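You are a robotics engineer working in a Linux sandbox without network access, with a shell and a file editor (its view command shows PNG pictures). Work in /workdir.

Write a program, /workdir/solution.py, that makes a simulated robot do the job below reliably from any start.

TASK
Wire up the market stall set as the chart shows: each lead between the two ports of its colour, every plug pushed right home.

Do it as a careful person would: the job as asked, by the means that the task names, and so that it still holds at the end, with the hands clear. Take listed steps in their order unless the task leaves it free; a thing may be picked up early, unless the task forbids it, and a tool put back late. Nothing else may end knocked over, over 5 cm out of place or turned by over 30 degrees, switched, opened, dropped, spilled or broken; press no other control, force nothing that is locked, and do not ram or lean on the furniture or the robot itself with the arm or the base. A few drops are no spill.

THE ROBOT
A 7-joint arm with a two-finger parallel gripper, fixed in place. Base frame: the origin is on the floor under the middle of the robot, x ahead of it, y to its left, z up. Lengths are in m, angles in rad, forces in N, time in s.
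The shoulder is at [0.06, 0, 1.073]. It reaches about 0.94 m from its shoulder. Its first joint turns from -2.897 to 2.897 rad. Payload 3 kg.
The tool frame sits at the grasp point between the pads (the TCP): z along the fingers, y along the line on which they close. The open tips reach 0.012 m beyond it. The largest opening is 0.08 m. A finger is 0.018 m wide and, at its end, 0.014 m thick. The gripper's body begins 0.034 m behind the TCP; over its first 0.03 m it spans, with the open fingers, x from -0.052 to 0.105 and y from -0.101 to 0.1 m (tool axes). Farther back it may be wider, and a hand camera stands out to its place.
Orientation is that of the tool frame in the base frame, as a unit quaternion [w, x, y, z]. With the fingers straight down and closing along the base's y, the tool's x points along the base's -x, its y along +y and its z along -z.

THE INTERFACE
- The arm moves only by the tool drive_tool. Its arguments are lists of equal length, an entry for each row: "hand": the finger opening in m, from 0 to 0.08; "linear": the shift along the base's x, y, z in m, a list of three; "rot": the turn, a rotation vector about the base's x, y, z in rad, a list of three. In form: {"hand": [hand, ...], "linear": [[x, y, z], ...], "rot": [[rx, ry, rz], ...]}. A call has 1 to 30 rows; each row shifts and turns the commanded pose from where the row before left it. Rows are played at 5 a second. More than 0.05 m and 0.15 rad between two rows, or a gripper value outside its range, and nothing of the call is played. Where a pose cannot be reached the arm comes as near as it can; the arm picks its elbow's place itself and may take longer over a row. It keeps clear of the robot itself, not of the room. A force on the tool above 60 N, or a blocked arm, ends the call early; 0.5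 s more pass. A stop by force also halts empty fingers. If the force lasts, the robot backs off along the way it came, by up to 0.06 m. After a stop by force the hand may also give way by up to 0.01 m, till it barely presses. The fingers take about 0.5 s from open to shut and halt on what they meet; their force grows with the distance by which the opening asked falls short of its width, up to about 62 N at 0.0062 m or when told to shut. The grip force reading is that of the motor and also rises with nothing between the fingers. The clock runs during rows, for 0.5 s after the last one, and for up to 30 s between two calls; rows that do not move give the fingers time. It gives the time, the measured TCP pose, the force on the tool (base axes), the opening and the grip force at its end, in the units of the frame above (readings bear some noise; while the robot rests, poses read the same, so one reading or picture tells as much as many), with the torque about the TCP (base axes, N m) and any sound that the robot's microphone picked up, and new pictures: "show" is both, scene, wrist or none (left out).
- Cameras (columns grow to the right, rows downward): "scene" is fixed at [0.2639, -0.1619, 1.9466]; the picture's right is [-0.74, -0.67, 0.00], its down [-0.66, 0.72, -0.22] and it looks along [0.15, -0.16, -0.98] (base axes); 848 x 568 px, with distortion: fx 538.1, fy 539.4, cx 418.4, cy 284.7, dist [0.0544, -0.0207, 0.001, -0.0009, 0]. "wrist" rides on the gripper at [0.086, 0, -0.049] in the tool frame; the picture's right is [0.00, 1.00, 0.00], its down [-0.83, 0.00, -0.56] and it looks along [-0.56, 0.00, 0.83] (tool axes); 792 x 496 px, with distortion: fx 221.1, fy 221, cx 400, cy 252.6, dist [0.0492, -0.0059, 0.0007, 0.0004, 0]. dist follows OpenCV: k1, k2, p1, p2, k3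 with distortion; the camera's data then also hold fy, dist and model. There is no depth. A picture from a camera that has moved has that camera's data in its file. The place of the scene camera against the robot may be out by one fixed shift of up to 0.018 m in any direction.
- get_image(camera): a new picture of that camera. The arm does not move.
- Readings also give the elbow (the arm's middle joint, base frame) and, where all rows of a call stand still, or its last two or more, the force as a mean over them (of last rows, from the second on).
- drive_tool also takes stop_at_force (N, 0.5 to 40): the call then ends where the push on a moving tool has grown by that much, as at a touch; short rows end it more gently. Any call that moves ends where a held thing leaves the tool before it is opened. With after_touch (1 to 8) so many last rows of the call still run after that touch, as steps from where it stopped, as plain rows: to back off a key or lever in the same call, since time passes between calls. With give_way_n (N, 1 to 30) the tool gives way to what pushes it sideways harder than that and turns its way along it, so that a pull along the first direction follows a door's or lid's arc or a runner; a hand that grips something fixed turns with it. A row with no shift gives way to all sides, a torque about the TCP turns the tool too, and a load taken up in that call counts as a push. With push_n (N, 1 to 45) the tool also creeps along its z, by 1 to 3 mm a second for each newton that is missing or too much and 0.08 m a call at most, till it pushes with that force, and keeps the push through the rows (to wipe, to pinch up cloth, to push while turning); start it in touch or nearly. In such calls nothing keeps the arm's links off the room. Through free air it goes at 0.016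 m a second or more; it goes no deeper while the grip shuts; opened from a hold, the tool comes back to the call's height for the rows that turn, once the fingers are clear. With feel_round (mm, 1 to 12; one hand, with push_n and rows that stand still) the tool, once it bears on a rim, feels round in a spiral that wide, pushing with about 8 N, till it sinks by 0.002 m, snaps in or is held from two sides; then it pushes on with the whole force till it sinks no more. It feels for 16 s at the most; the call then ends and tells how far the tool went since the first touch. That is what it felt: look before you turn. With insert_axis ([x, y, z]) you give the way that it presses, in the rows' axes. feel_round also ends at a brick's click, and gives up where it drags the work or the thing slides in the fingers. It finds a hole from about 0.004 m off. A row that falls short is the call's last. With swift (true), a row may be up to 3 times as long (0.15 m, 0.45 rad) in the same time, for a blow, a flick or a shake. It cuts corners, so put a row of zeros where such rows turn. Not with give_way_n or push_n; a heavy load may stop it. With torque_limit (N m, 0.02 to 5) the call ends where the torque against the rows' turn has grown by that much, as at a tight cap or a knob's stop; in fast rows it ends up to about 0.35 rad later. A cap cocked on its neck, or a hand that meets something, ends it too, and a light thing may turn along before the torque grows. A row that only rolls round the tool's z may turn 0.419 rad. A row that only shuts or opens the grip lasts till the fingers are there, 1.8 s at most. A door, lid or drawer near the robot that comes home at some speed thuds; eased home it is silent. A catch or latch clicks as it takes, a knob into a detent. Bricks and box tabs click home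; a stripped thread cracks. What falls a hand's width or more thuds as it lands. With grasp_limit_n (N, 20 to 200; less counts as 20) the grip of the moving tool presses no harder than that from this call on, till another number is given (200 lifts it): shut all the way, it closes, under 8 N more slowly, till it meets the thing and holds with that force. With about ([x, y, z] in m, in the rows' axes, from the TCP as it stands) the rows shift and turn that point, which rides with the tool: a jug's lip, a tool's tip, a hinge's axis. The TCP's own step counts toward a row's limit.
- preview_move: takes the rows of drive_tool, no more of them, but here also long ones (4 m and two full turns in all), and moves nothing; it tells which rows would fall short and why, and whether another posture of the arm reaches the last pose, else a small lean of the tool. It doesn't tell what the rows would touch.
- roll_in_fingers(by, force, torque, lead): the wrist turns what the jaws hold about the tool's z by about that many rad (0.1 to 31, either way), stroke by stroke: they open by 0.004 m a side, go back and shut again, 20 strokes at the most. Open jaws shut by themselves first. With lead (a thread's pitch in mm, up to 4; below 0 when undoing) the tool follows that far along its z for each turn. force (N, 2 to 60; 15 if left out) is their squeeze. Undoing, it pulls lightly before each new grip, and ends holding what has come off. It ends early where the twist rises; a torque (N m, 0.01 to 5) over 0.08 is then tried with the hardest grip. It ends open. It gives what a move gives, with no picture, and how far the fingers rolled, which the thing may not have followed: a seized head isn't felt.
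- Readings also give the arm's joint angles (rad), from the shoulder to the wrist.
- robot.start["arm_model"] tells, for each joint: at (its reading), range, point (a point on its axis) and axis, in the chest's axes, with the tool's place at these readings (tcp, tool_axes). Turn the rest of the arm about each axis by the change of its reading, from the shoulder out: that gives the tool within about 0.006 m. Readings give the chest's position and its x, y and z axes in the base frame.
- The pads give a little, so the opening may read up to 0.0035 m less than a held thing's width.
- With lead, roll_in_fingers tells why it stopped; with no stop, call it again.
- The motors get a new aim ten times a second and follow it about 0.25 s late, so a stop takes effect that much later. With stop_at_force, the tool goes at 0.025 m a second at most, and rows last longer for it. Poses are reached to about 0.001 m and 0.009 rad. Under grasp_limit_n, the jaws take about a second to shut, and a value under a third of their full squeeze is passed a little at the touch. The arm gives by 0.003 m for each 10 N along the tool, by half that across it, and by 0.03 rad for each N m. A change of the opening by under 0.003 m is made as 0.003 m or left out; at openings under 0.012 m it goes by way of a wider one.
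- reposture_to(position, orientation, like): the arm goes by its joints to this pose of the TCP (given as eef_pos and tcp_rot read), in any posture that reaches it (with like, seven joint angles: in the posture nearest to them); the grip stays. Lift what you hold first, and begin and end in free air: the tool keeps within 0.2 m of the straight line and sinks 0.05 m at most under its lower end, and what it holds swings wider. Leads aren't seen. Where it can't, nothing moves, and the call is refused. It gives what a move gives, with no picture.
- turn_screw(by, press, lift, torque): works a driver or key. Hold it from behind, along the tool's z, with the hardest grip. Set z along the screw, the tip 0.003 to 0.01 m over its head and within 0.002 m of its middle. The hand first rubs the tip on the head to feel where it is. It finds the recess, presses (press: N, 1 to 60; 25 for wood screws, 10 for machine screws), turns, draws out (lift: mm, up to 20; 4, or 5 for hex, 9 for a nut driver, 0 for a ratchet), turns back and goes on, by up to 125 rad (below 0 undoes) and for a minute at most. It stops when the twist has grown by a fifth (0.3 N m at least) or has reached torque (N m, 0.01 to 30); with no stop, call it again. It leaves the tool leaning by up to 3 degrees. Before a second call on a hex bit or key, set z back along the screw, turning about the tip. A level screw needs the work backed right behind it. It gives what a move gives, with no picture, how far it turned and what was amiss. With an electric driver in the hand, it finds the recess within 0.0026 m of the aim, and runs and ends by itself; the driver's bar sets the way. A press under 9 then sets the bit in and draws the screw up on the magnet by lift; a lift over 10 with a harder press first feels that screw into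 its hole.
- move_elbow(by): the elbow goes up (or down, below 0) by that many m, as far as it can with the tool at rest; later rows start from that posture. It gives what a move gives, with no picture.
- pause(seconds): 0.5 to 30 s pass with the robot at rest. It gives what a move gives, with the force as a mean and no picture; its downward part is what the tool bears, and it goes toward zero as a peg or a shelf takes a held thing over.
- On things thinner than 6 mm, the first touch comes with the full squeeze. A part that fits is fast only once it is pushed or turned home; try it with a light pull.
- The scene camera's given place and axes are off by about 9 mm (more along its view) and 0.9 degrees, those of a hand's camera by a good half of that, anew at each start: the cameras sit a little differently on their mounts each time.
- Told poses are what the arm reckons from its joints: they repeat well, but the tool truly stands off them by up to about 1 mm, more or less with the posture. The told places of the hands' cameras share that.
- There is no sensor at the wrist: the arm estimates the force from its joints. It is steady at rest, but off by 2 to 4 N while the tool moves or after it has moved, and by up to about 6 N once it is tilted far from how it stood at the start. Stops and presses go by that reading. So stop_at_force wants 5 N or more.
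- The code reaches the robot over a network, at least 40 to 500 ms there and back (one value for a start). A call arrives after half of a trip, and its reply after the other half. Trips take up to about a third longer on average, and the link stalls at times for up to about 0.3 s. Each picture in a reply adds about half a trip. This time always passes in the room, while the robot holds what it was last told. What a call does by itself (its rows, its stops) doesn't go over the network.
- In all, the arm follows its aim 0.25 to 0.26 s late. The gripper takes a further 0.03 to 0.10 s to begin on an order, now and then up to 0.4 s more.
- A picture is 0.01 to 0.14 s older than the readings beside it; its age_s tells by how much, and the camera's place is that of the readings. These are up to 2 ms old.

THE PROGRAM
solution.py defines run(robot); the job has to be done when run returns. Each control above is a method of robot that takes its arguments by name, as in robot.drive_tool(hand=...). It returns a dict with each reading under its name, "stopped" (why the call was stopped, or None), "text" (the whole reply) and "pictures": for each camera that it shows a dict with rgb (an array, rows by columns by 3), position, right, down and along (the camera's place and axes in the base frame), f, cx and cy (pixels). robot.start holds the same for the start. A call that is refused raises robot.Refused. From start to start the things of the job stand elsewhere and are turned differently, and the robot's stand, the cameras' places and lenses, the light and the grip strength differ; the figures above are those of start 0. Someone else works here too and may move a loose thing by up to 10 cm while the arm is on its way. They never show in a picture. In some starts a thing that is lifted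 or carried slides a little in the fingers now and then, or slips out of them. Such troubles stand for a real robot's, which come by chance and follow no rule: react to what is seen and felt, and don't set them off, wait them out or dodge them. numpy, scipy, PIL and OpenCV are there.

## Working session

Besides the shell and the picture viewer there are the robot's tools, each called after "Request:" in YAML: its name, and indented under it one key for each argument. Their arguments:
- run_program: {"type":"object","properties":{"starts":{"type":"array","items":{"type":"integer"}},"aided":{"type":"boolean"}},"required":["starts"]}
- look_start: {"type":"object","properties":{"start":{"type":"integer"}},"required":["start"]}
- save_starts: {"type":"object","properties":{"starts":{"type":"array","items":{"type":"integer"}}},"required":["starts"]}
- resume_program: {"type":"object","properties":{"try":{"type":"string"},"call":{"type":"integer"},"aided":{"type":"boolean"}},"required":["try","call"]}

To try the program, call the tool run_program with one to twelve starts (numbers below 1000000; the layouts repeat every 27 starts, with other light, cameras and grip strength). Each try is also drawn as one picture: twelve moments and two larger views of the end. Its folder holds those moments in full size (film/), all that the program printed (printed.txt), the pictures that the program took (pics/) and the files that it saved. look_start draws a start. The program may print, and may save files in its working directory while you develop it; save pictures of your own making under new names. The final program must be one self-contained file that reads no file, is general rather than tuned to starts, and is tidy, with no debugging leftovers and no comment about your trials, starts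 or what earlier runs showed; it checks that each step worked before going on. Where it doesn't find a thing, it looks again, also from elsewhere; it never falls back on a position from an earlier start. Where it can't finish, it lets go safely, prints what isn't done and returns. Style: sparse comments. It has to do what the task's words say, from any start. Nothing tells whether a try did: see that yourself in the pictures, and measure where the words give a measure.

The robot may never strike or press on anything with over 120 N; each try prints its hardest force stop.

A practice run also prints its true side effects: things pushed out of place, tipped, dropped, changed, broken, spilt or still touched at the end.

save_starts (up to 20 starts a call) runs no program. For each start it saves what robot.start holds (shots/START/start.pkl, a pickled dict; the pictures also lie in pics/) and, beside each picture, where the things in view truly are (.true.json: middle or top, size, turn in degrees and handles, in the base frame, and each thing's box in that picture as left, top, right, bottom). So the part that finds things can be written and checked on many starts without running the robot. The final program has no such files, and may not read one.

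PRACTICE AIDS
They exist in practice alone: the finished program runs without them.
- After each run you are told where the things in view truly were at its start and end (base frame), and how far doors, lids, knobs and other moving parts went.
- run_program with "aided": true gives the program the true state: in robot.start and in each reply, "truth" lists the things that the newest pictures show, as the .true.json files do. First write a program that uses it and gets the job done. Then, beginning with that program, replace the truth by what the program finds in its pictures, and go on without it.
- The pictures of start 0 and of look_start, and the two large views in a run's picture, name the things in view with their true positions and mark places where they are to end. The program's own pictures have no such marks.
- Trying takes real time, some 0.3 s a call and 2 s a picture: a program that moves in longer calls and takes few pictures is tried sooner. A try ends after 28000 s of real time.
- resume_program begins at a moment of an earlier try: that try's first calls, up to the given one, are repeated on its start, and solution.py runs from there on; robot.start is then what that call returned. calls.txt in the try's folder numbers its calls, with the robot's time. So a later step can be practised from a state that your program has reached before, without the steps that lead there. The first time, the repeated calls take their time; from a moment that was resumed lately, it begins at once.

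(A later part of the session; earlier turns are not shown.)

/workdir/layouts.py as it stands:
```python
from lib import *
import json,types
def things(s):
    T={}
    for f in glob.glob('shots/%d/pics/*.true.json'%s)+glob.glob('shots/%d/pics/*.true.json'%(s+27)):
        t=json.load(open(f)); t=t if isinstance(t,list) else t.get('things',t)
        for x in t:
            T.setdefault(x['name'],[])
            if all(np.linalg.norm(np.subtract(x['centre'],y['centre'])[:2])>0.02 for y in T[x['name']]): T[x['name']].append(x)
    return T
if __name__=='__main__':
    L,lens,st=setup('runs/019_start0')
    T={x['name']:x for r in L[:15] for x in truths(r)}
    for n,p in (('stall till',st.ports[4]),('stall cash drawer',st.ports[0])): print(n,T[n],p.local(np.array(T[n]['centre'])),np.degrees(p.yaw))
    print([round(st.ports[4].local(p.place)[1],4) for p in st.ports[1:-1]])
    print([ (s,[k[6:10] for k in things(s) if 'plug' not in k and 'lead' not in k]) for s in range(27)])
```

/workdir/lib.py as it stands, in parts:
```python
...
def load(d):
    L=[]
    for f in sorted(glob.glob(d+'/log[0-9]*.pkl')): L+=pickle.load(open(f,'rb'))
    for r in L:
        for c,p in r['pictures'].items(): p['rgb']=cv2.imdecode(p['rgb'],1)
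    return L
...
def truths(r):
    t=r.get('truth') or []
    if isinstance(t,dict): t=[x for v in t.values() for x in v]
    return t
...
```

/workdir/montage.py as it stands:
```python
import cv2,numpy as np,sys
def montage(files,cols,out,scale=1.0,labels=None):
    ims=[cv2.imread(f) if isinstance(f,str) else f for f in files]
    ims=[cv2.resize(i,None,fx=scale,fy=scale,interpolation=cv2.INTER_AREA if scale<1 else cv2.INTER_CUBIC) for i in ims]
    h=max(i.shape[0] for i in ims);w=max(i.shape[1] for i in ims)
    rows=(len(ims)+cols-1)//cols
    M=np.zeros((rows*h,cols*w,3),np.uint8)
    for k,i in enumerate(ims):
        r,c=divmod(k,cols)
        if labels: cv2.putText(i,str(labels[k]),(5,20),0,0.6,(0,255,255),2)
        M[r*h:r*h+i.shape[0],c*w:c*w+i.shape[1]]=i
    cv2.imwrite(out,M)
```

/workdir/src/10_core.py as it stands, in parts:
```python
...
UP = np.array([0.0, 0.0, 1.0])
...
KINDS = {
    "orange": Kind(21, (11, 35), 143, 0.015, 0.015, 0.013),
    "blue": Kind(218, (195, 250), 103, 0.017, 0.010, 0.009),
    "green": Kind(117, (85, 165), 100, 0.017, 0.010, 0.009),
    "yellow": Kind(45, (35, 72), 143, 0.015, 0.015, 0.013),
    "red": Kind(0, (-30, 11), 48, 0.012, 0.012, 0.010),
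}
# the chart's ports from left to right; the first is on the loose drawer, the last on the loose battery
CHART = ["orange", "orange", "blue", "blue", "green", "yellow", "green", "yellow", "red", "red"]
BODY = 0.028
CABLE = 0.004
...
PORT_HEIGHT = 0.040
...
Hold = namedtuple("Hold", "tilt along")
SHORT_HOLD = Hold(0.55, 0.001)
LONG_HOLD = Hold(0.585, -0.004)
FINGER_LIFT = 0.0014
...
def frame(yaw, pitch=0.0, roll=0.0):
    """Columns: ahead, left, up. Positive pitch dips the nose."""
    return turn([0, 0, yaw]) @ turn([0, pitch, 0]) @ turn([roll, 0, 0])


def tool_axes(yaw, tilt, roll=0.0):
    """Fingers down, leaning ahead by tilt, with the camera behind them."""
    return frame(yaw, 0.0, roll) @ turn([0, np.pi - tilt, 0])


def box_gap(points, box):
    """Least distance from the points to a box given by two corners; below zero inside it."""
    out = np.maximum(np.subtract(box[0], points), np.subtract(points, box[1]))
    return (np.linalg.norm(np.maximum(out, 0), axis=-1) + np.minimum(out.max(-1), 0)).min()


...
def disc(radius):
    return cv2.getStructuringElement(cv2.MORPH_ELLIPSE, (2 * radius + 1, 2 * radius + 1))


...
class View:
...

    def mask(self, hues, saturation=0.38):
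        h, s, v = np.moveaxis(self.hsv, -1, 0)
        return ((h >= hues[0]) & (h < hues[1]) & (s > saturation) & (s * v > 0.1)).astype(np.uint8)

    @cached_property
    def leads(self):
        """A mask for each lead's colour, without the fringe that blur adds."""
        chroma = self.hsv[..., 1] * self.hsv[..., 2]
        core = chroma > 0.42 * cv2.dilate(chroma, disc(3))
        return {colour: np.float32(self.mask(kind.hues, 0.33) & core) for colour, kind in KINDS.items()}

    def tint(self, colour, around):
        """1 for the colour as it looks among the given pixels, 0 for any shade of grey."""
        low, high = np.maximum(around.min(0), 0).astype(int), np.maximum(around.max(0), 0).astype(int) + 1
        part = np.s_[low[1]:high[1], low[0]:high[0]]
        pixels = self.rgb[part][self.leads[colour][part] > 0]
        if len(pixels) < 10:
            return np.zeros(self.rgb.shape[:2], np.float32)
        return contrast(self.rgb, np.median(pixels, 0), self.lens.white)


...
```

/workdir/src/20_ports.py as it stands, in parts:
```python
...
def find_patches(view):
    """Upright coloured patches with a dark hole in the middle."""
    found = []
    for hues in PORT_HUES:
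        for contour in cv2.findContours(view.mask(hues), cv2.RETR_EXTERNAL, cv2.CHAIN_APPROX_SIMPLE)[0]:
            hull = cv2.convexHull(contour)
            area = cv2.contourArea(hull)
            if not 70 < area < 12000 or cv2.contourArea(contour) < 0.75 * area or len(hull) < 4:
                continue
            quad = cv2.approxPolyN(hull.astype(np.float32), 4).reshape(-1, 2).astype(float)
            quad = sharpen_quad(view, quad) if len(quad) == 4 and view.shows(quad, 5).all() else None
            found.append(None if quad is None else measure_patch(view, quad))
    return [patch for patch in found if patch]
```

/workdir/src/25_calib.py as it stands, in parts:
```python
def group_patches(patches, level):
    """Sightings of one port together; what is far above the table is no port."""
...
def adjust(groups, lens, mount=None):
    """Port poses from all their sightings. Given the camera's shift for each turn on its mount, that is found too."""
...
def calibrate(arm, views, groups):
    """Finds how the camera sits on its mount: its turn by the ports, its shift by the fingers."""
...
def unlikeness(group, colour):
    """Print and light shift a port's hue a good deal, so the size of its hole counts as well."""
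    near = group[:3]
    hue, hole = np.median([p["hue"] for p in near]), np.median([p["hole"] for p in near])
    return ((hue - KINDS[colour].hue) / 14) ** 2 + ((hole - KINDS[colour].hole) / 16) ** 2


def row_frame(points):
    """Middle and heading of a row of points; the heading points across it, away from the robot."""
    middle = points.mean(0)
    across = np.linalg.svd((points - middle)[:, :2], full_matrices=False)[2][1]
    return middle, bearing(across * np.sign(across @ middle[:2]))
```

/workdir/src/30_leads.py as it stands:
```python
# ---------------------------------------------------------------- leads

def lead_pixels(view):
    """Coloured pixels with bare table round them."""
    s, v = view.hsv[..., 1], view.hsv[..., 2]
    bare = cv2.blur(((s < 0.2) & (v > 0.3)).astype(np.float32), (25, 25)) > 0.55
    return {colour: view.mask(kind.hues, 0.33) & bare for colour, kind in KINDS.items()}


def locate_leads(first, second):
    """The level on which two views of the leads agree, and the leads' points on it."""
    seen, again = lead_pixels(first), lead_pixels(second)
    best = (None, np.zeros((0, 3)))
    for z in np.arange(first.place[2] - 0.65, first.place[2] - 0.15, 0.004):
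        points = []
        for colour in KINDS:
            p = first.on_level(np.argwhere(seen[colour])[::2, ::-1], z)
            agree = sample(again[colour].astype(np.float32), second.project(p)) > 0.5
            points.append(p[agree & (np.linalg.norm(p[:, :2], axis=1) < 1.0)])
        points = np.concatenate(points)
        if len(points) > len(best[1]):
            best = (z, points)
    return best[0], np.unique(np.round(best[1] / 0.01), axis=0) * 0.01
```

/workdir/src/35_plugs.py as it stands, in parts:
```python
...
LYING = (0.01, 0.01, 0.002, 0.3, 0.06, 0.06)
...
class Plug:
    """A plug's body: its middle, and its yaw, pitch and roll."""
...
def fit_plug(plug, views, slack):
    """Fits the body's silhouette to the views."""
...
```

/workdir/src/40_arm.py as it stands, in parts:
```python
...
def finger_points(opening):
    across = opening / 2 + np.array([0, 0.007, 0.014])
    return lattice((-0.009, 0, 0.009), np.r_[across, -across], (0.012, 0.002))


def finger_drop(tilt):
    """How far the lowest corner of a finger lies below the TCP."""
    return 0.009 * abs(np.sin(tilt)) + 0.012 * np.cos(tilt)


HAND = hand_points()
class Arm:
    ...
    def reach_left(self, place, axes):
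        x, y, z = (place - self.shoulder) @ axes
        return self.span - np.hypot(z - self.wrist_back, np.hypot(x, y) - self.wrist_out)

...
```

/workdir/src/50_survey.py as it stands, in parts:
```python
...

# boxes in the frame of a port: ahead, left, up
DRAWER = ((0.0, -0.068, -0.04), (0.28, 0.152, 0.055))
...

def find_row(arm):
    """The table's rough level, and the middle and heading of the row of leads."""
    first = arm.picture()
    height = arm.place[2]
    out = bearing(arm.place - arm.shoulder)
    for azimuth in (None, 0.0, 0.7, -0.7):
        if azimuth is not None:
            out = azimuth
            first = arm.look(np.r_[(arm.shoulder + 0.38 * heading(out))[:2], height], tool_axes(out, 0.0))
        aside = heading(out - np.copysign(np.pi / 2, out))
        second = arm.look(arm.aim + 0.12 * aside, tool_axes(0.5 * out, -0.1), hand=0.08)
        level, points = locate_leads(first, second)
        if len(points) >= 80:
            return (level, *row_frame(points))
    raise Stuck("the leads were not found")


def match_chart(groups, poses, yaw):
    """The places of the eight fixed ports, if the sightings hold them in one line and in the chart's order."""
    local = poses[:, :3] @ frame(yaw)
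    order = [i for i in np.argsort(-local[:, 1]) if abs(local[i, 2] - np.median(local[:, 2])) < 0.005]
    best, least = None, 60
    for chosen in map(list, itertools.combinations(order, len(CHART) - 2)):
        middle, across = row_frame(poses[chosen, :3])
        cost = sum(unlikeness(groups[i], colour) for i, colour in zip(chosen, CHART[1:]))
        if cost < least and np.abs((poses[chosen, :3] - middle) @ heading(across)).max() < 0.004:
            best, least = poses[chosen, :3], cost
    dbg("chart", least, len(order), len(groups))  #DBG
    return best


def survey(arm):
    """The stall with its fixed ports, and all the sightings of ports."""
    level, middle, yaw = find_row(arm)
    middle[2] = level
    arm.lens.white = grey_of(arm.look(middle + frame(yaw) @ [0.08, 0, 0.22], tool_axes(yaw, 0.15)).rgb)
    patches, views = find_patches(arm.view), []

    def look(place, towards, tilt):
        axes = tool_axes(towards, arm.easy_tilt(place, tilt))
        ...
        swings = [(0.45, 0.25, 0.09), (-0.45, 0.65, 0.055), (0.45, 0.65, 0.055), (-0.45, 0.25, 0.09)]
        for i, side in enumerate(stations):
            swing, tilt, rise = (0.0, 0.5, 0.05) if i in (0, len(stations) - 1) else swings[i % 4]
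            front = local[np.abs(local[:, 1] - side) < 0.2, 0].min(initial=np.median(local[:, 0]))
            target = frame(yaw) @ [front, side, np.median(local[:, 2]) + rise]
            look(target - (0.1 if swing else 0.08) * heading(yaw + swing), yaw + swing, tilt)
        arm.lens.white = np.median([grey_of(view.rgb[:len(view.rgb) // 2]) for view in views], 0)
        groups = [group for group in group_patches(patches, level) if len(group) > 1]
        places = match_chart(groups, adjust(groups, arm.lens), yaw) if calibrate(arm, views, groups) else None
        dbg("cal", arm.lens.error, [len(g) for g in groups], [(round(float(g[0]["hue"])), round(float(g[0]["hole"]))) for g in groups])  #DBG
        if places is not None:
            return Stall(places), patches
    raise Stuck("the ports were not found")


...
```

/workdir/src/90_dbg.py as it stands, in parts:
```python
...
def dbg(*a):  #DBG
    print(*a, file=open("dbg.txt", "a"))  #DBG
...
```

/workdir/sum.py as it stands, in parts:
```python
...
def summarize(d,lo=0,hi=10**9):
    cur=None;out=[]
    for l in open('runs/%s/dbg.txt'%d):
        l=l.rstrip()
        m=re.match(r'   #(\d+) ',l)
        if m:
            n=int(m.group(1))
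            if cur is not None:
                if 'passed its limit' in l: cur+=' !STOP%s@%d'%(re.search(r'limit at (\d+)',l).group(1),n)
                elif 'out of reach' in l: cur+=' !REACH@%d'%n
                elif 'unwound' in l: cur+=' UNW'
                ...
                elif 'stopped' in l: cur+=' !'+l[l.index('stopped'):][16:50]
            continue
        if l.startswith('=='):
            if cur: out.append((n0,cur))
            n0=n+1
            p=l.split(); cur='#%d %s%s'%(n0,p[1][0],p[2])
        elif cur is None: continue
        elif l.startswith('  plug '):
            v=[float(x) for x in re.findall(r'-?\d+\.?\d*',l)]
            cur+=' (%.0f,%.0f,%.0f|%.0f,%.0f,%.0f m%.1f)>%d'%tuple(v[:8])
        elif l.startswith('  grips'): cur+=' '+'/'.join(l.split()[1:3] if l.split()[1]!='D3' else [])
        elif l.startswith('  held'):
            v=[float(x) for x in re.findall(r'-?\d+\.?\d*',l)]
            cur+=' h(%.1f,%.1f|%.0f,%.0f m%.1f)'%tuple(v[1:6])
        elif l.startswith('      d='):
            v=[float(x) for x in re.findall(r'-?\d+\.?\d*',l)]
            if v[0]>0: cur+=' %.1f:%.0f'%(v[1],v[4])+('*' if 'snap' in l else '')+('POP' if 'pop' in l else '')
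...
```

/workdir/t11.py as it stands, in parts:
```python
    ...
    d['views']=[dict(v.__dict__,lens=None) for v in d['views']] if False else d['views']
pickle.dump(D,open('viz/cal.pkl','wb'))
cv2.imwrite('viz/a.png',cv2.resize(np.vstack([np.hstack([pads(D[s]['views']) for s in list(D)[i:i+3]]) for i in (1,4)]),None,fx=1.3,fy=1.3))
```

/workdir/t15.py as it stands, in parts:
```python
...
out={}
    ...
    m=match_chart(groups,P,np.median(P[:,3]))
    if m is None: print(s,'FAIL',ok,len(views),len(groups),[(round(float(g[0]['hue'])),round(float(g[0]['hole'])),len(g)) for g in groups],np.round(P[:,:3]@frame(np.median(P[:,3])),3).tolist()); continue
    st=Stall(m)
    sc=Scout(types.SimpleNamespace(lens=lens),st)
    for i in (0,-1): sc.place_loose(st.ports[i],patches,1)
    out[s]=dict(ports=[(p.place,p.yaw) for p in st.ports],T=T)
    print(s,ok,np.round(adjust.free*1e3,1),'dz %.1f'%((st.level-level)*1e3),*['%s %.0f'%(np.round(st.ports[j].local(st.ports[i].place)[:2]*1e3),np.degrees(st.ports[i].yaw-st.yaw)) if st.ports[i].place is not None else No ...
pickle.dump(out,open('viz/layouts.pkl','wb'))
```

View /workdir/viz/a.png

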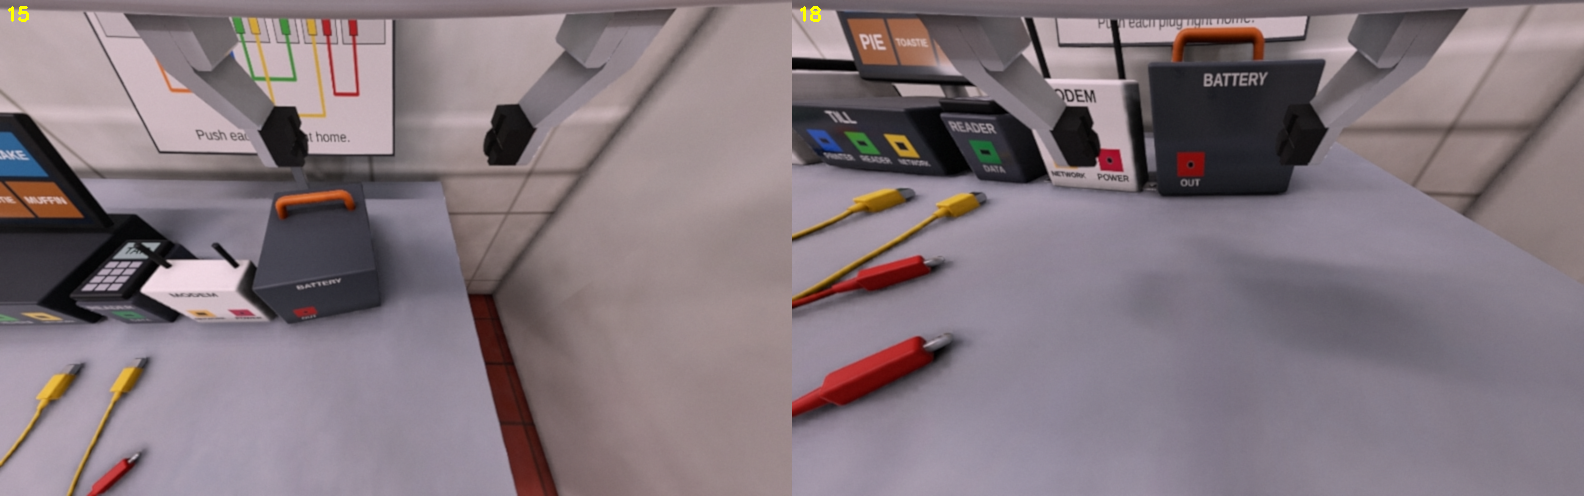

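```bash
cd /workdir && python - <<'E'
p='src/10_core.py'; s=open(p).read()
s=s.replace('''# the chart's ports from left to right; the first is on the loose drawer, the last on the loose battery
CHART = ["orange", "orange", "blue", "blue", "green", "yellow", "green", "yellow", "red", "red"]
''','''# the chart's devices and their ports, from left to right
CHART = {"drawer": ["orange"], "printer": ["orange", "blue"], "till": ["blue", "green", "yellow"],
         "reader": ["green"], "modem": ["yellow", "red"], "battery": ["red"]}
SCREWED_DOWN = ("printer", "reader", "modem")
PORT_PITCH = 0.06
''')
s=s.replace('''    def mask(self, hues, saturation=0.38):
        h, s, v = np.moveaxis(self.hsv, -1, 0)
        return ((h >= hues[0]) & (h < hues[1]) & (s > saturation) & (s * v > 0.1)).astype(np.uint8)
''','''    def mask(self, hues, saturation=0.33, fringe=3):
        """Pixels of these hues, without the dim fringe that blur and reflections add."""
        h, s, v = np.moveaxis(self.hsv, -1, 0)
        strong = s * v > np.maximum(0.1, 0.42 * cv2.dilate(s * v, disc(fringe)))
        return np.uint8((h >= hues[0]) & (h < hues[1]) & (s > saturation) & strong)
''')
a=s.index('        """A mask for each lead'); b=s.index('    def tint')
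s=s[:a]+'''        return {colour: np.float32(self.mask(kind.hues)) for colour, kind in KINDS.items()}

'''+s[b:]
open(p,'w').write(s)
p='src/20_ports.py'; s=open(p).read()
s=s.replace("view.mask(hues), cv2","view.mask(hues, 0.38, 6), cv2")
open(p,'w').write(s)
p='src/30_leads.py'; s=open(p).read()
s=s.replace("view.mask(kind.hues, 0.33) & bare","view.mask(kind.hues, fringe=0) & bare")
open(p,'w').write(s)
p='src/50_survey.py'; s=open(p).read()
a=s.index('# boxes in the frame'); b=s.index('def find_row')
s=s[:a]+'''# boxes in the frame of a device's first port: ahead, left, up
BODIES = {
    "drawer": [((0.0, -0.07, -0.04), (0.28, 0.15, 0.055))],
    "printer": [((0.0, -0.096, -0.04), (0.18, 0.036, 0.17))],
    "till": [((0.0, -0.181, -0.04), (0.18, 0.061, 0.22))],
    "reader": [((0.0, -0.046, -0.04), (0.15, 0.046, 0.08))],
    "modem": [((0.0, -0.09, -0.04), (0.05, 0.03, 0.073)), ((0.034, -0.079, 0.07), (0.042, 0.019, 0.126)),
              ((0.01, -0.112, -0.04), (0.04, 0.05, -0.035))],
    "battery": [((0.0, -0.123, -0.04), (0.2, 0.037, 0.09))],
}
SEATED_PLUG = ((-0.045, -0.009, -0.008), (0.0, 0.009, 0.008))
BATTERY_MIDDLE = np.array([0.1, -0.043, 0.0])
HANDLE = np.array([0.13, -0.043, 0.118])


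class Port:
    def __init__(self, colour, device, place=None, yaw=0.0):
        self.colour, self.device, self.place, self.yaw = colour, device, place, yaw
        self.filled = self.home = False

    @property
    def axes(self):
        return frame(self.yaw)

    def at(self, ahead, left=0.0, up=0.0):
        return self.place + self.axes @ [ahead, left, up]

    def local(self, points):
        return (points - self.place) @ self.axes

    def moved(self, place, yaw=None):
        return Port(self.colour, self.device, place, self.yaw if yaw is None else yaw)


class Stall:
    """The row of devices. Its frame lies on the table, under the faces of those that are screwed down."""

    def __init__(self, inner_places):
        self.ports = [Port(colour, device) for device, colours in CHART.items() for colour in colours]
        for port, place in zip(self.ports[1:], inner_places):
            port.place = place
        middle, self.yaw = row_frame(np.array([port.place for port in self.on(*SCREWED_DOWN)]))
        till_yaw = row_frame(np.array([port.place for port in self.on("till")]))[1]
        for port in self.ports:
            port.yaw = till_yaw if port.device == "till" else self.yaw
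        self.origin, self.axes = middle - PORT_HEIGHT * UP, frame(self.yaw)
        self.level = self.origin[2]

    def on(self, *devices):
        return [port for port in self.ports if port.device in devices]

    def free(self, colour):
        return [port for port in self.ports if port.colour == colour and not port.filled]

    def at(self, ahead, left, up):
        return self.origin + self.axes @ [ahead, left, up]

    def local(self, points):
        return (points - self.origin) @ self.axes

    def is_plausible(self):
        steps = [np.linalg.norm(a.place - b.place) for a, b in zip(self.ports, self.ports[1:]) if a.device == b.device]
        return (np.allclose(steps, PORT_PITCH, atol=0.005)
                and all(abs(self.local(port.place)[0]) < 0.004 for port in self.on(*SCREWED_DOWN)))

    def put(self, port, place, yaw):
        """Notes a port's new pose; the other ports of its device go along."""
        before, after = port.moved(port.place), port.moved(place, yaw)
        for mate in self.on(port.device):
            mate.place, mate.yaw = place if mate is port else after.at(*before.local(mate.place)), yaw

    def clearance(self, points, supposed=None):
        """Least distance from the points to the devices, one of which may be supposed to stand elsewhere."""
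        gaps = [box_gap(port.local(points), SEATED_PLUG) for port in self.ports if port.filled]
        for device, boxes in BODIES.items():
            port = supposed if supposed and supposed.device == device else self.on(device)[0]
            if port.place is not None:
                gaps += [box_gap(port.local(points), box) for box in boxes]
        return min(gaps)


'''+s[b:]
a=s.index('def match_chart'); b=s.index('def survey')
s=s[:a]+'''def match_chart(groups, poses, yaw):
    """The stall, if the sightings hold the ports between the drawer and the battery in the chart's order."""
    local = poses[:, :3] @ frame(yaw)
    order = [i for i in np.argsort(-local[:, 1]) if abs(local[i, 2] - np.median(local[:, 2])) < 0.005]
    best, least = None, 60
    for chosen in map(list, itertools.combinations(order, 2 * len(KINDS) - 2)):
        stall = Stall(poses[chosen, :3])
        cost = sum(unlikeness(groups[i], port.colour) for i, port in zip(chosen, stall.ports[1:]))
        if cost < least and stall.is_plausible():
            best, least = stall, cost
    dbg("chart", least, len(order), len(groups))  #DBG
    return best


'''+s[b:]
s=s.replace("places = match_chart(","stall = match_chart(").replace("        if places is not None:\n            return Stall(places), patches","        if stall:\n            return stall, patches")
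open(p,'w').write(s)
s=open('t15.py').read()
s=s.replace("    st=Stall(m)\n","    st=m\n")
a=s.index("    sc=Scout"); b=s.index("    out[s]")
s=s[:a]+"""    for g,p in zip(groups,P):
        if abs(p[2]-st.level-0.04)<0.004 and min(np.linalg.norm(q.place-p[:3]) for q in st.ports[1:-1])>0.02:
            st.put(st.ports[0 if st.local(p[:3])[1]>0 else -1],p[:3],p[3])
    if d.startswith('runs/019') or os.path.exists('runs/019_start%d'%s): pass
"""+s[b:]
s=s.replace("for i,j in ((0,1),(-1,-2))])","for i,j in ((0,1),(-1,-2),(4,6))],len(patches))").replace("print(s,ok,np.round(adjust.free*1e3,1),","print(s,")
open('t15.py','w').write(s)
E
python t15.py; rm -f dbg.txt
```

```text
0 dz -0.3 [-20. 131.] 13 [ 61. -87.] -11 [ -0. 180.] 0 73
1 dz 0.4 [ -8. 126.] 4 [  -3. -100.] -12 [-10. 185.] -4 98
2 dz 0.8 [-40. 137.] 4 [ 56. -68.] -15 [ -0. 180.] 0 108
3 dz 0.2 [ -4. 135.] 4 [-15. -93.] -4 [  0. 180.] -0 100
4 dz -0.3 [ 29. 140.] 9 [ -0. -97.] 11 [  0. 180.] 0 112
5 dz -0.5 [ -0. 135.] 1 [ 55. -72.] -18 [ -1. 174.] 1 98
6 dz 0.0 [ 27. 129.] 0 [  21. -112.] -6 [  0. 180.] 0 101
7 dz 0.5 [-46. 122.] 4 None [  0. 180.] -0 97
8 dz 0.5 [  5. 138.] -5 None [ -0. 180.] -0 110
9 dz -0.3 [-22. 140.] 2 [   3. -102.] 15 [ 19. 181.] -6 99
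10 dz -0.1 [ 22. 131.] 10 [-58. -89.] -0 [ -0. 180.] -0 103
11 dz 0.2 [ 11. 137.] 6 [  11. -111.] -0 [  0. 180.] -0 96
12 dz 0.4 [-39. 128.] -2 [  14. -100.] 11 [  0. 180.] 0 104
13 dz 0.4 [ -6. 142.] 4 [ -18. -114.] 9 [ -9. 180.] -2 88
14 dz -0.2 [-38. 123.] 0 [ 19. -92.] 10 [  0. 180.] -0 101
15 dz -0.5 [  8. 144.] 1 [ -17. -106.] 0 [ -0. 180.] -0 99
16 dz 0.3 [-20. 130.] 8 [   9. -108.] 0 [ -9. 179.] -1 102
17 dz 0.2 [  0. 144.] 2 [  29. -109.] -11 [  0. 180.] 0 98
18 dz -0.6 [  8. 133.] -4 [  10. -113.] 7 [  0. 180.] -0 91
19 dz 0.7 [ -1. 142.] -2 [ 54. -95.] -14 [-14. 183.] -5 89
20 dz 0.1 [  0. 135.] 0 [   8. -103.] 7 [  0. 180.] 0 97
21 dz 0.8 [ -0. 135.] 1 [-12. -93.] -16 [ -4. 181.] -0 94
22 dz 0.3 [ 24. 124.] 5 [ 49. -95.] -23 [ -0. 180.] -0 105
23 dz 0.4 [-19. 144.] 9 [ -27. -108.] -8 [  0. 180.] -0 69
24 dz 0.0 [-16. 143.] 1 [   4. -109.] -15 [ -0. 180.] -0 99
25 dz 0.6 [-27. 129.] 10 [  33. -109.] 11 [  0. 180.] 0 96
26 dz 0.6 [-12. 125.] 3 [ 55. -87.] -3 [  0. 180.] -0 97
```

```bash
cd /workdir && cat >> layouts.py <<'E'
def layout(s):
    o=pickle.load(open('viz/layouts.pkl','rb'))[s]
    st=Stall(np.array([p[0] for p in o['ports'][1:-1]]))
    for i in (0,-1): st.ports[i].place,st.ports[i].yaw=o['ports'][i]
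    if s in (7,8):
        a,l,y={7:(0.103,-0.018,-32),8:(0.083,-0.044,-22)}[s]
        st.ports[-1].place,st.ports[-1].yaw=st.ports[-2].at(a,l),st.yaw+np.radians(y)
    arm=Arm(types.SimpleNamespace(start=pickle.load(open('shots/%d/start.pkl'%s,'rb'))))
    return st,arm,o['T']
E
cat > t18.py <<'E'
from layouts import *
def hp(port,hold,roll=0,out=0):
    above = FINGER_LIFT + finger_drop(hold.tilt) - KINDS[port.colour].height / 2
    if hold.tilt>0.7: above=0.004
    return port.place+frame(port.yaw,0,roll)@[hold.along-BODY-out,0,above], tool_axes(port.yaw,hold.tilt,roll)
for s in range(27):
    st,arm,T=layout(s); o=[]
    def room(port,hold,roll=0):
        return min(st.clearance(p+np.r_[HAND,finger_points(0.022)[:0]]@a.T) for p,a in (hp(port,hold,roll,out) for out in (0,0.015,0.03,0.05)))*1e3
    for k,port in enumerate(st.ports):
        r=room(port,SHORT_HOLD); rl=arm.reach_left(*hp(port,SHORT_HOLD))*1e3
        if r<6 or rl<12:
            if port.colour=='red':
                sg=1 if k==9 else -1
                o.append('p%d room %s long %s reach %.0f'%(k,[round(room(port,SHORT_HOLD,sg*x)) for x in (0,.3,.4,.5,.58)],[round(room(port,LONG_HOLD,sg*x)) for x in (0,.5,.58)],arm.reach_left(*hp(port,SHORT_HOLD,sg*0.5))*1e3))
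            else:
                H=(SHORT_HOLD,LONG_HOLD,Hold(0.8,-0.002))
                o.append('p%d room %s reach %s'%(k,[round(room(port,h)) for h in H],[round(arm.reach_left(*hp(port,h))*1e3) for h in H]))
    if o: print(s,' | '.join(o))
E
python t18.py
cat > t19.py <<'E'
from lib import *
import re,types
D=pickle.load(open('viz/cal.pkl','rb'))
def pose(r):
    w,x,y,z=r['tcp_rot']; return np.array(r['eef_pos']),Rotation.from_quat([x,y,z,w]).as_matrix()
cases=[];held=[];seats=[]
for s,d in D.items():
    if s.startswith('018'): continue
    L=load('runs/'+s); lens=d['lens']; lens.error=np.zeros(6); p,A=pose(d['r'][-1])
    groups=[g for g in group_patches(d['patches'],d['level']) if len(g)>1]
    calibrate(types.SimpleNamespace(place=p,axes=A,lens=lens),d['views'],groups)
    P=adjust(groups,lens); st=match_chart(groups,P,d['yaw'])
    pics=[];seen=set();lastseat=-9;nseat=0
    for l in open('runs/%s/dbg.txt'%s):
        m=re.match(r'   #(\d+) .* P |   #(\d+) P',l)
        if m: pics.append(int(m.group(1) or m.group(2)))
        if l.startswith('=='): col=l.split()[1]; n=int(l.split()[2])
        if l.startswith('  plug ') and n<2 and pics[-1]<450:
            v=[float(x) for x in re.findall(r'-?\d+\.?\d*',l)]
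            view=View(L[pics[-1]]['pictures']['wrist'],lens)
            ts=[x for x in truths(L[pics[-1]]) if x['name']==col+' plug']
            if ts:
                t=min(ts,key=lambda x:np.linalg.norm(np.subtract(x['centre'],L[pics[-1]]['eef_pos'])))
                cases.append((s,col,[View(L[i]['pictures']['wrist'],lens) for i in pics[-2:]],t,st.level,pics[-1]))
        if l.startswith('  held') and pics[-1]<450:
            ts=[x for x in truths(L[pics[-1]]) if x['name']==col+' plug']
            t=min(ts,key=lambda x:np.linalg.norm(np.subtract(x['centre'],L[pics[-1]]['eef_pos'])))
            held.append((s,col,View(L[pics[-1]]['pictures']['wrist'],lens),t,pose(L[pics[-1]]),pics[-1]))
        if l.startswith('  seat') and pics[-1]!=lastseat and nseat<12:
            lastseat=pics[-1]; nseat+=1
            seats.append((s,st,View(L[pics[-1]]['pictures']['wrist'],lens),truths(L[pics[-1]]),pics[-1]))
pickle.dump((cases,held,seats),open('viz/cases.pkl','wb')); print(len(cases),len(held),len(seats))
E
python t19.py; rm -f dbg.txt
```

```text
0 p9 room [-24, -14, -11, -7, -2] long [-23, -4, -2] reach 207
2 p1 room [-5, 0, 7] reach [96, 102, 111] | p9 room [-24, -14, -11, -8, -5] long [-25, -4, -2] reach 116
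4 p0 room [-2, 0, 2] reach [15, 21, 31]
5 p9 room [-25, -16, -12, -9, -7] long [-25, -6, -4] reach 152
6 p0 room [4, 10, 16] reach [20, 26, 35] | p9 room [-1, 6, 6, 6, 6] long [6, 14, 14] reach 208
7 p0 room [23, 26, 33] reach [5, 11, 19] | p1 room [-7, -5, 0] reach [59, 65, 73] | p9 room [-25, -25, -25, -25, -25] long [-25, -25, -25] reach 159
8 p0 room [23, 26, 33] reach [5, 10, 18] | p9 room [-25, -25, -23, -21, -21] long [-25, -25, -25] reach 172
9 p3 room [-4, 3, 10] reach [230, 237, 242]
10 p0 room [-6, -1, 6] reach [88, 94, 103] | p8 room [-28, -14, -7, -3, -3] long [-22, -1, 3] reach 292
12 p1 room [-6, -4, 2] reach [148, 154, 162]
14 p1 room [-5, -2, 5] reach [87, 93, 102]
15 p0 room [23, 26, 33] reach [4, 10, 20]
17 p0 room [23, 26, 33] reach [0, 5, 15] | p9 room [-16, 3, 6, 6, 6] long [-10, 14, 14] reach 217
18 p0 room [23, 26, 33] reach [3, 8, 15]
19 p6 room [6, 12, 19] reach [322, 328, 324] | p9 room [-25, -13, -8, -5, 0] long [-23, -2, 0] reach 217
22 p0 room [-2, 5, 12] reach [166, 173, 179] | p9 room [-25, -17, -13, -8, -3] long [-24, -7, -4] reach 62
23 p8 room [6, 7, 7, 7, 7] long [12, 14, 14] reach 268
24 p0 room [23, 26, 33] reach [3, 9, 18] | p2 room [6, 13, 26] reach [126, 133, 141] | p9 room [2, 6, 6, 6, 6] long [8, 14, 14] reach 209
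26 p9 room [-24, -4, -1, 3, 6] long [-21, 7, 11] reach 74
86 72 72
```

```bash
cd /workdir && cat > t20.py <<'E'
from lib import *
import lib
cases,held,seats=pickle.load(open('viz/cases.pkl','rb'))
def true_plug(col,t):
    yaw=np.radians(t['yaw']+90); pitch=np.radians(t['tilt']-90)
    A=frame(yaw,pitch); k=KINDS[col]
    return Plug(col,np.array(t['centre'])-A[:,0]*(k.nose-0.010)/2,[yaw,pitch,0])
if __name__=='__main__':
  for bev in [float(a) for a in sys.argv[1:]]:
    lib.BEVEL=bev
    R={}
    for s,col,views,t,level,i in cases:
        tp=true_plug(col,t); k=KINDS[col]
        g=Plug(col,np.r_[tp.place[:2],level+k.height/2],[tp.yaw,0,0])
        f=fit_plug(g,views,LYING)
        if f.match>0.8: R.setdefault(k.width,[]).append([*((f.place-tp.place)@tp.axes*1e3),*np.degrees(f.angles-tp.angles),np.degrees(tp.angles[1]),f.grown*1e3])
    for w,r in R.items(): print(bev,w,len(r),np.round(np.mean(r,0),2),np.round(np.std(r,0),2))
  print([(int(t['tilt']-90)) for _,_,_,t,_,_ in cases])
  print([(int(t['tilt']-90)) for _,_,_,t,_,_ in held])
E
python t20.py 0.0006 0
```

```text
0.0006 0.017 36 [-0.3  -0.09  0.87 -0.06  2.54  0.23 -0.33  0.11] [0.65 0.57 0.49 0.67 2.89 0.98 1.51 0.08]
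0.0006 0.015 33 [-0.12  0.02  0.8  -0.31  1.9  -0.11  0.    0.16] [0.78 0.65 0.62 0.67 1.65 0.93 0.   0.12]
0.0006 0.012 17 [ 0.18  0.06  0.44 -0.43  1.76  0.1   0.06  0.19] [0.67 0.41 0.72 0.48 1.15 1.03 0.42 0.05]
0.0 0.017 36 [-0.15 -0.1   0.72 -0.08  2.87  0.18 -0.33 -0.42] [0.62 0.59 0.47 0.66 2.88 0.92 1.51 0.08]
0.0 0.015 33 [ 0.1   0.02  0.55 -0.27  1.93 -0.05  0.   -0.37] [0.68 0.63 0.56 0.65 1.67 0.85 0.   0.14]
0.0 0.012 17 [ 0.37  0.03  0.12 -0.46  1.68 -0.11  0.06 -0.33] [0.68 0.41 0.79 0.52 1.26 1.37 0.42 0.07]
[0, 0, 0, 0, 0, 0, 0, 0, 0, 0, -1, 0, 0, 0, 0, 0, 0, 0, 0, 0, 0, 0, 0, 0, 0, 0, 0, 0, 0, 0, 0, 0, 0, 0, 0, 0, 0, 0, -1, 0, 0, 0, 0, -2, 0, 0, 0, -9, 0, 0, 0, 0, 0, 0, 0, 0, 0, 0, 0, 0, 0, 0, 0, 0, 1, 1, 0, 0, 0, 0, 0, 0, 0, 0, 0, 0, 0, 0, 0, 0, 0, 0, 0, 0, 0, 0]
[0, 0, 0, 0, 0, 0, 0, 0, 0, 0, 0, 0, 0, 2, 4, 3, 0, 4, -3, -2, -10, -8, 0, 0, 0, 0, 0, 0, 0, 0, 0, 0, 0, 0, 0, 0, 0, 0, 0, 0, -2, 0, 0, -2, 0, 0, 0, 0, 0, 0, 0, 0, 0, -14, 0, 0, 0, 0, 0, 3, 2, 0, 0, 0, 0, 0, 0, 0, 0, 0, 0, 0]
```

```bash
cd /workdir && ls && wc -l src/* && cat build.sh && cat src/10_core.py
```

```text
base.py
build.sh
exp1.py
exp2.py
exp3.py
exp4.py
exp5.py
layouts.py
lib.py
m1.py
m2.py
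mkexp.py
montage.py
pics
runs
shots
show.py
solution.py
src
start0
sum.py
t1.py
t10.py
t11.py
t12.py
t13.py
t14.py
t15.py
t16.py
t17.py
t18.py
t19.py
t2.py
t20.py
t3.py
t4.py
t5.py
t6.py
t7.py
t8.py
t9.py
v.sh
viz
  211 src/10_core.py
   89 src/20_ports.py
   92 src/25_calib.py
   25 src/30_leads.py
  160 src/35_plugs.py
  145 src/40_arm.py
  180 src/50_survey.py
  669 src/60_work.py
   25 src/90_dbg.py
 1596 total
cd /workdir; if [ "$1" = clean ]; then cat src/*.py | grep -v '#DBG' | sed -e :a -e '/^\n*$/{$d;N;ba' -e '}' > solution.py; else cat src/*.py > solution.py; fi; python -m pyflakes solution.py 2>/dev/null; python -c "import solution"; wc -l solution.py
"""Wires up the stall: each lead goes between the two ports of its colour."""
import itertools
from collections import namedtuple
from functools import cached_property

import cv2
import numpy as np
from scipy.optimize import least_squares
from scipy.spatial.transform import Rotation

UP = np.array([0.0, 0.0, 1.0])

# hue and hue range in degrees, hole in square mm, plug body and nose in m
Kind = namedtuple("Kind", "hue hues hole width height nose")
KINDS = {
    "orange": Kind(21, (11, 35), 143, 0.015, 0.015, 0.013),
    "blue": Kind(218, (195, 250), 103, 0.017, 0.010, 0.009),
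    "green": Kind(117, (85, 165), 100, 0.017, 0.010, 0.009),
    "yellow": Kind(45, (35, 72), 143, 0.015, 0.015, 0.013),
    "red": Kind(0, (-30, 11), 48, 0.012, 0.012, 0.010),
}
# the chart's devices and their ports, from left to right
CHART = {"drawer": ["orange"], "printer": ["orange", "blue"], "till": ["blue", "green", "yellow"],
         "reader": ["green"], "modem": ["yellow", "red"], "battery": ["red"]}
SCREWED_DOWN = ("printer", "reader", "modem")
PORT_PITCH = 0.06
BODY = 0.028
CABLE = 0.004
BEVEL = 0.0006
PORT_HEIGHT = 0.040
SEAT_GAP = 0.0018

# how far the fingers lean, and how far ahead of the rear end of the plug's body they hold it
Hold = namedtuple("Hold", "tilt along")
SHORT_HOLD = Hold(0.55, 0.001)
LONG_HOLD = Hold(0.585, -0.004)
FINGER_LIFT = 0.0014
SPARE_OPENING = 0.007
PAD_GIVE = 0.0013
CARRY_HEIGHT = 0.075
SAFE_HEIGHT = 0.32
# how far a device may be left from where it stood
MOST_SHIFT = 0.042
MOST_SWING = np.radians(25)


class Stuck(Exception):
    pass


# ---------------------------------------------------------------- geometry

def heading(yaw):
    return np.array([np.cos(yaw), np.sin(yaw), 0.0])


def bearing(v):
    return float(np.arctan2(v[1], v[0]))


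def wrap(angle, period=2 * np.pi):
    return (angle + period / 2) % period - period / 2


def turn(rotvec):
    return cv2.Rodrigues(np.asarray(rotvec, float))[0]


def frame(yaw, pitch=0.0, roll=0.0):
    """Columns: ahead, left, up. Positive pitch dips the nose."""
    return turn([0, 0, yaw]) @ turn([0, pitch, 0]) @ turn([roll, 0, 0])


def tool_axes(yaw, tilt, roll=0.0):
    """Fingers down, leaning ahead by tilt, with the camera behind them."""
    return frame(yaw, 0.0, roll) @ turn([0, np.pi - tilt, 0])


def box_gap(points, box):
    """Least distance from the points to a box given by two corners; below zero inside it."""
    out = np.maximum(np.subtract(box[0], points), np.subtract(points, box[1]))
    return (np.linalg.norm(np.maximum(out, 0), axis=-1) + np.minimum(out.max(-1), 0)).min()


def lattice(*ticks):
    return np.array(list(itertools.product(*ticks)), float)


def sample(image, uv):
    uv = np.asarray(uv, np.float32)
    flat = uv.reshape(-1, 2)
    padded = np.zeros((-(-max(len(flat), 1) // 256) * 256, 2), np.float32)
    padded[:len(flat)] = flat
    out = cv2.remap(image, padded.reshape(-1, 256, 2), None, cv2.INTER_LINEAR)
    return out.reshape((-1,) + image.shape[2:])[:len(flat)].reshape(uv.shape[:-1] + image.shape[2:])


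def disc(radius):
    return cv2.getStructuringElement(cv2.MORPH_ELLIPSE, (2 * radius + 1, 2 * radius + 1))


# ---------------------------------------------------------------- camera

class Lens:
    """What is learnt about the wrist camera: its error on the mount and its colour cast."""

    def __init__(self):
        self.error = np.zeros(6)
        self.white = None


class View:
    def __init__(self, picture, lens):
        self.lens = lens
        self.rgb = np.asarray(picture["rgb"], np.uint8)
        self.told_place = np.array(picture["position"], float)
        axes = np.column_stack([picture["right"], picture["down"], picture["along"]])
        self.told_axes = Rotation.from_matrix(axes).as_matrix()
        self.focal = np.array([picture["f"], picture.get("fy", picture["f"])], float)
        self.middle = np.array([picture["cx"], picture["cy"]], float)
        self.dist = np.array(picture.get("dist", np.zeros(5)), float)

    @property
    def place(self):
        return self.told_place + self.told_axes @ self.lens.error[:3]

    @property
    def axes(self):
        return self.told_axes @ turn(self.lens.error[3:])

    def distort(self, n):
        k1, k2, p1, p2, k3 = self.dist
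        x, y = n[..., 0], n[..., 1]
        r2 = np.minimum(x * x + y * y, 6.0)
        gain = 1 + r2 * (k1 + r2 * (k2 + r2 * k3))
        return np.stack([x * gain + 2 * p1 * x * y + p2 * (r2 + 2 * x * x),
                         y * gain + p1 * (r2 + 2 * y * y) + 2 * p2 * x * y], -1)

    def to_pixels(self, n):
        return self.distort(n) * self.focal + self.middle

    def to_plane(self, uv):
        target = (np.asarray(uv, float) - self.middle) / self.focal
        n = target.copy()
        for _ in range(10):
            n += 0.9 * (target - self.distort(n))
        return n

    def project(self, points):
        c = (points - self.place) @ self.axes
        return self.to_pixels(np.clip(c[..., :2] / np.maximum(c[..., 2:], 1e-4), -9, 9))

    def rays(self, uv):
        n = self.to_plane(uv)
        return np.concatenate([n, np.ones_like(n[..., :1])], -1) @ self.axes.T

    def on_level(self, uv, z):
        d = self.rays(uv)
        return self.place + d * (z - self.place[2]) / np.minimum(d[..., 2:], -1e-3)

    def shows(self, uv, margin=2):
        size = np.array(self.rgb.shape[1::-1])
        return np.all((uv > margin) & (uv < size - 1 - margin), -1)

    @cached_property
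    def hsv(self):
        rgb = cv2.GaussianBlur(np.float32(self.rgb), (0, 0), 0.6)
        white = grey_of(self.rgb) if self.lens.white is None else self.lens.white
        hsv = cv2.cvtColor(rgb * np.float32(white.mean() / white / 255), cv2.COLOR_RGB2HSV)
        hsv[..., 0] = (hsv[..., 0] + 60) % 360 - 60
        return hsv

    def mask(self, hues, saturation=0.33, fringe=3):
        """Pixels of these hues, without the dim fringe that blur and reflections add."""
        h, s, v = np.moveaxis(self.hsv, -1, 0)
        strong = s * v > np.maximum(0.1, 0.42 * cv2.dilate(s * v, disc(fringe)))
        return np.uint8((h >= hues[0]) & (h < hues[1]) & (s > saturation) & strong)

    @cached_property
    def leads(self):
        return {colour: np.float32(self.mask(kind.hues)) for colour, kind in KINDS.items()}

    def tint(self, colour, around):
        """1 for the colour as it looks among the given pixels, 0 for any shade of grey."""
        low, high = np.maximum(around.min(0), 0).astype(int), np.maximum(around.max(0), 0).astype(int) + 1
        part = np.s_[low[1]:high[1], low[0]:high[0]]
        pixels = self.rgb[part][self.leads[colour][part] > 0]
        if len(pixels) < 10:
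            return np.zeros(self.rgb.shape[:2], np.float32)
        return contrast(self.rgb, np.median(pixels, 0), self.lens.white)


def contrast(rgb, colour, ground):
    weights = colour - ground * (colour @ ground) / (ground @ ground)
    return np.float32(rgb) @ np.float32(weights / max(weights @ colour, 1.0))


def grey_of(rgb):
    """The commonest pale tint in a picture, which is that of the table."""
    px = rgb[::4, ::4].reshape(-1, 3).astype(float)
    px = px[(px.min(1) > 0.7 * px.max(1)) & (px.min(1) > 70) & (px.max(1) < 250)]
    if len(px) < 100:
        return np.ones(3)
    tint = px / px.mean(1, keepdims=True)
    grey = np.median(tint, 0)
    for _ in range(4):
        gap = np.linalg.norm(tint - grey, axis=1)
        grey = tint[gap <= np.percentile(gap, 40)].mean(0)
    return grey
```

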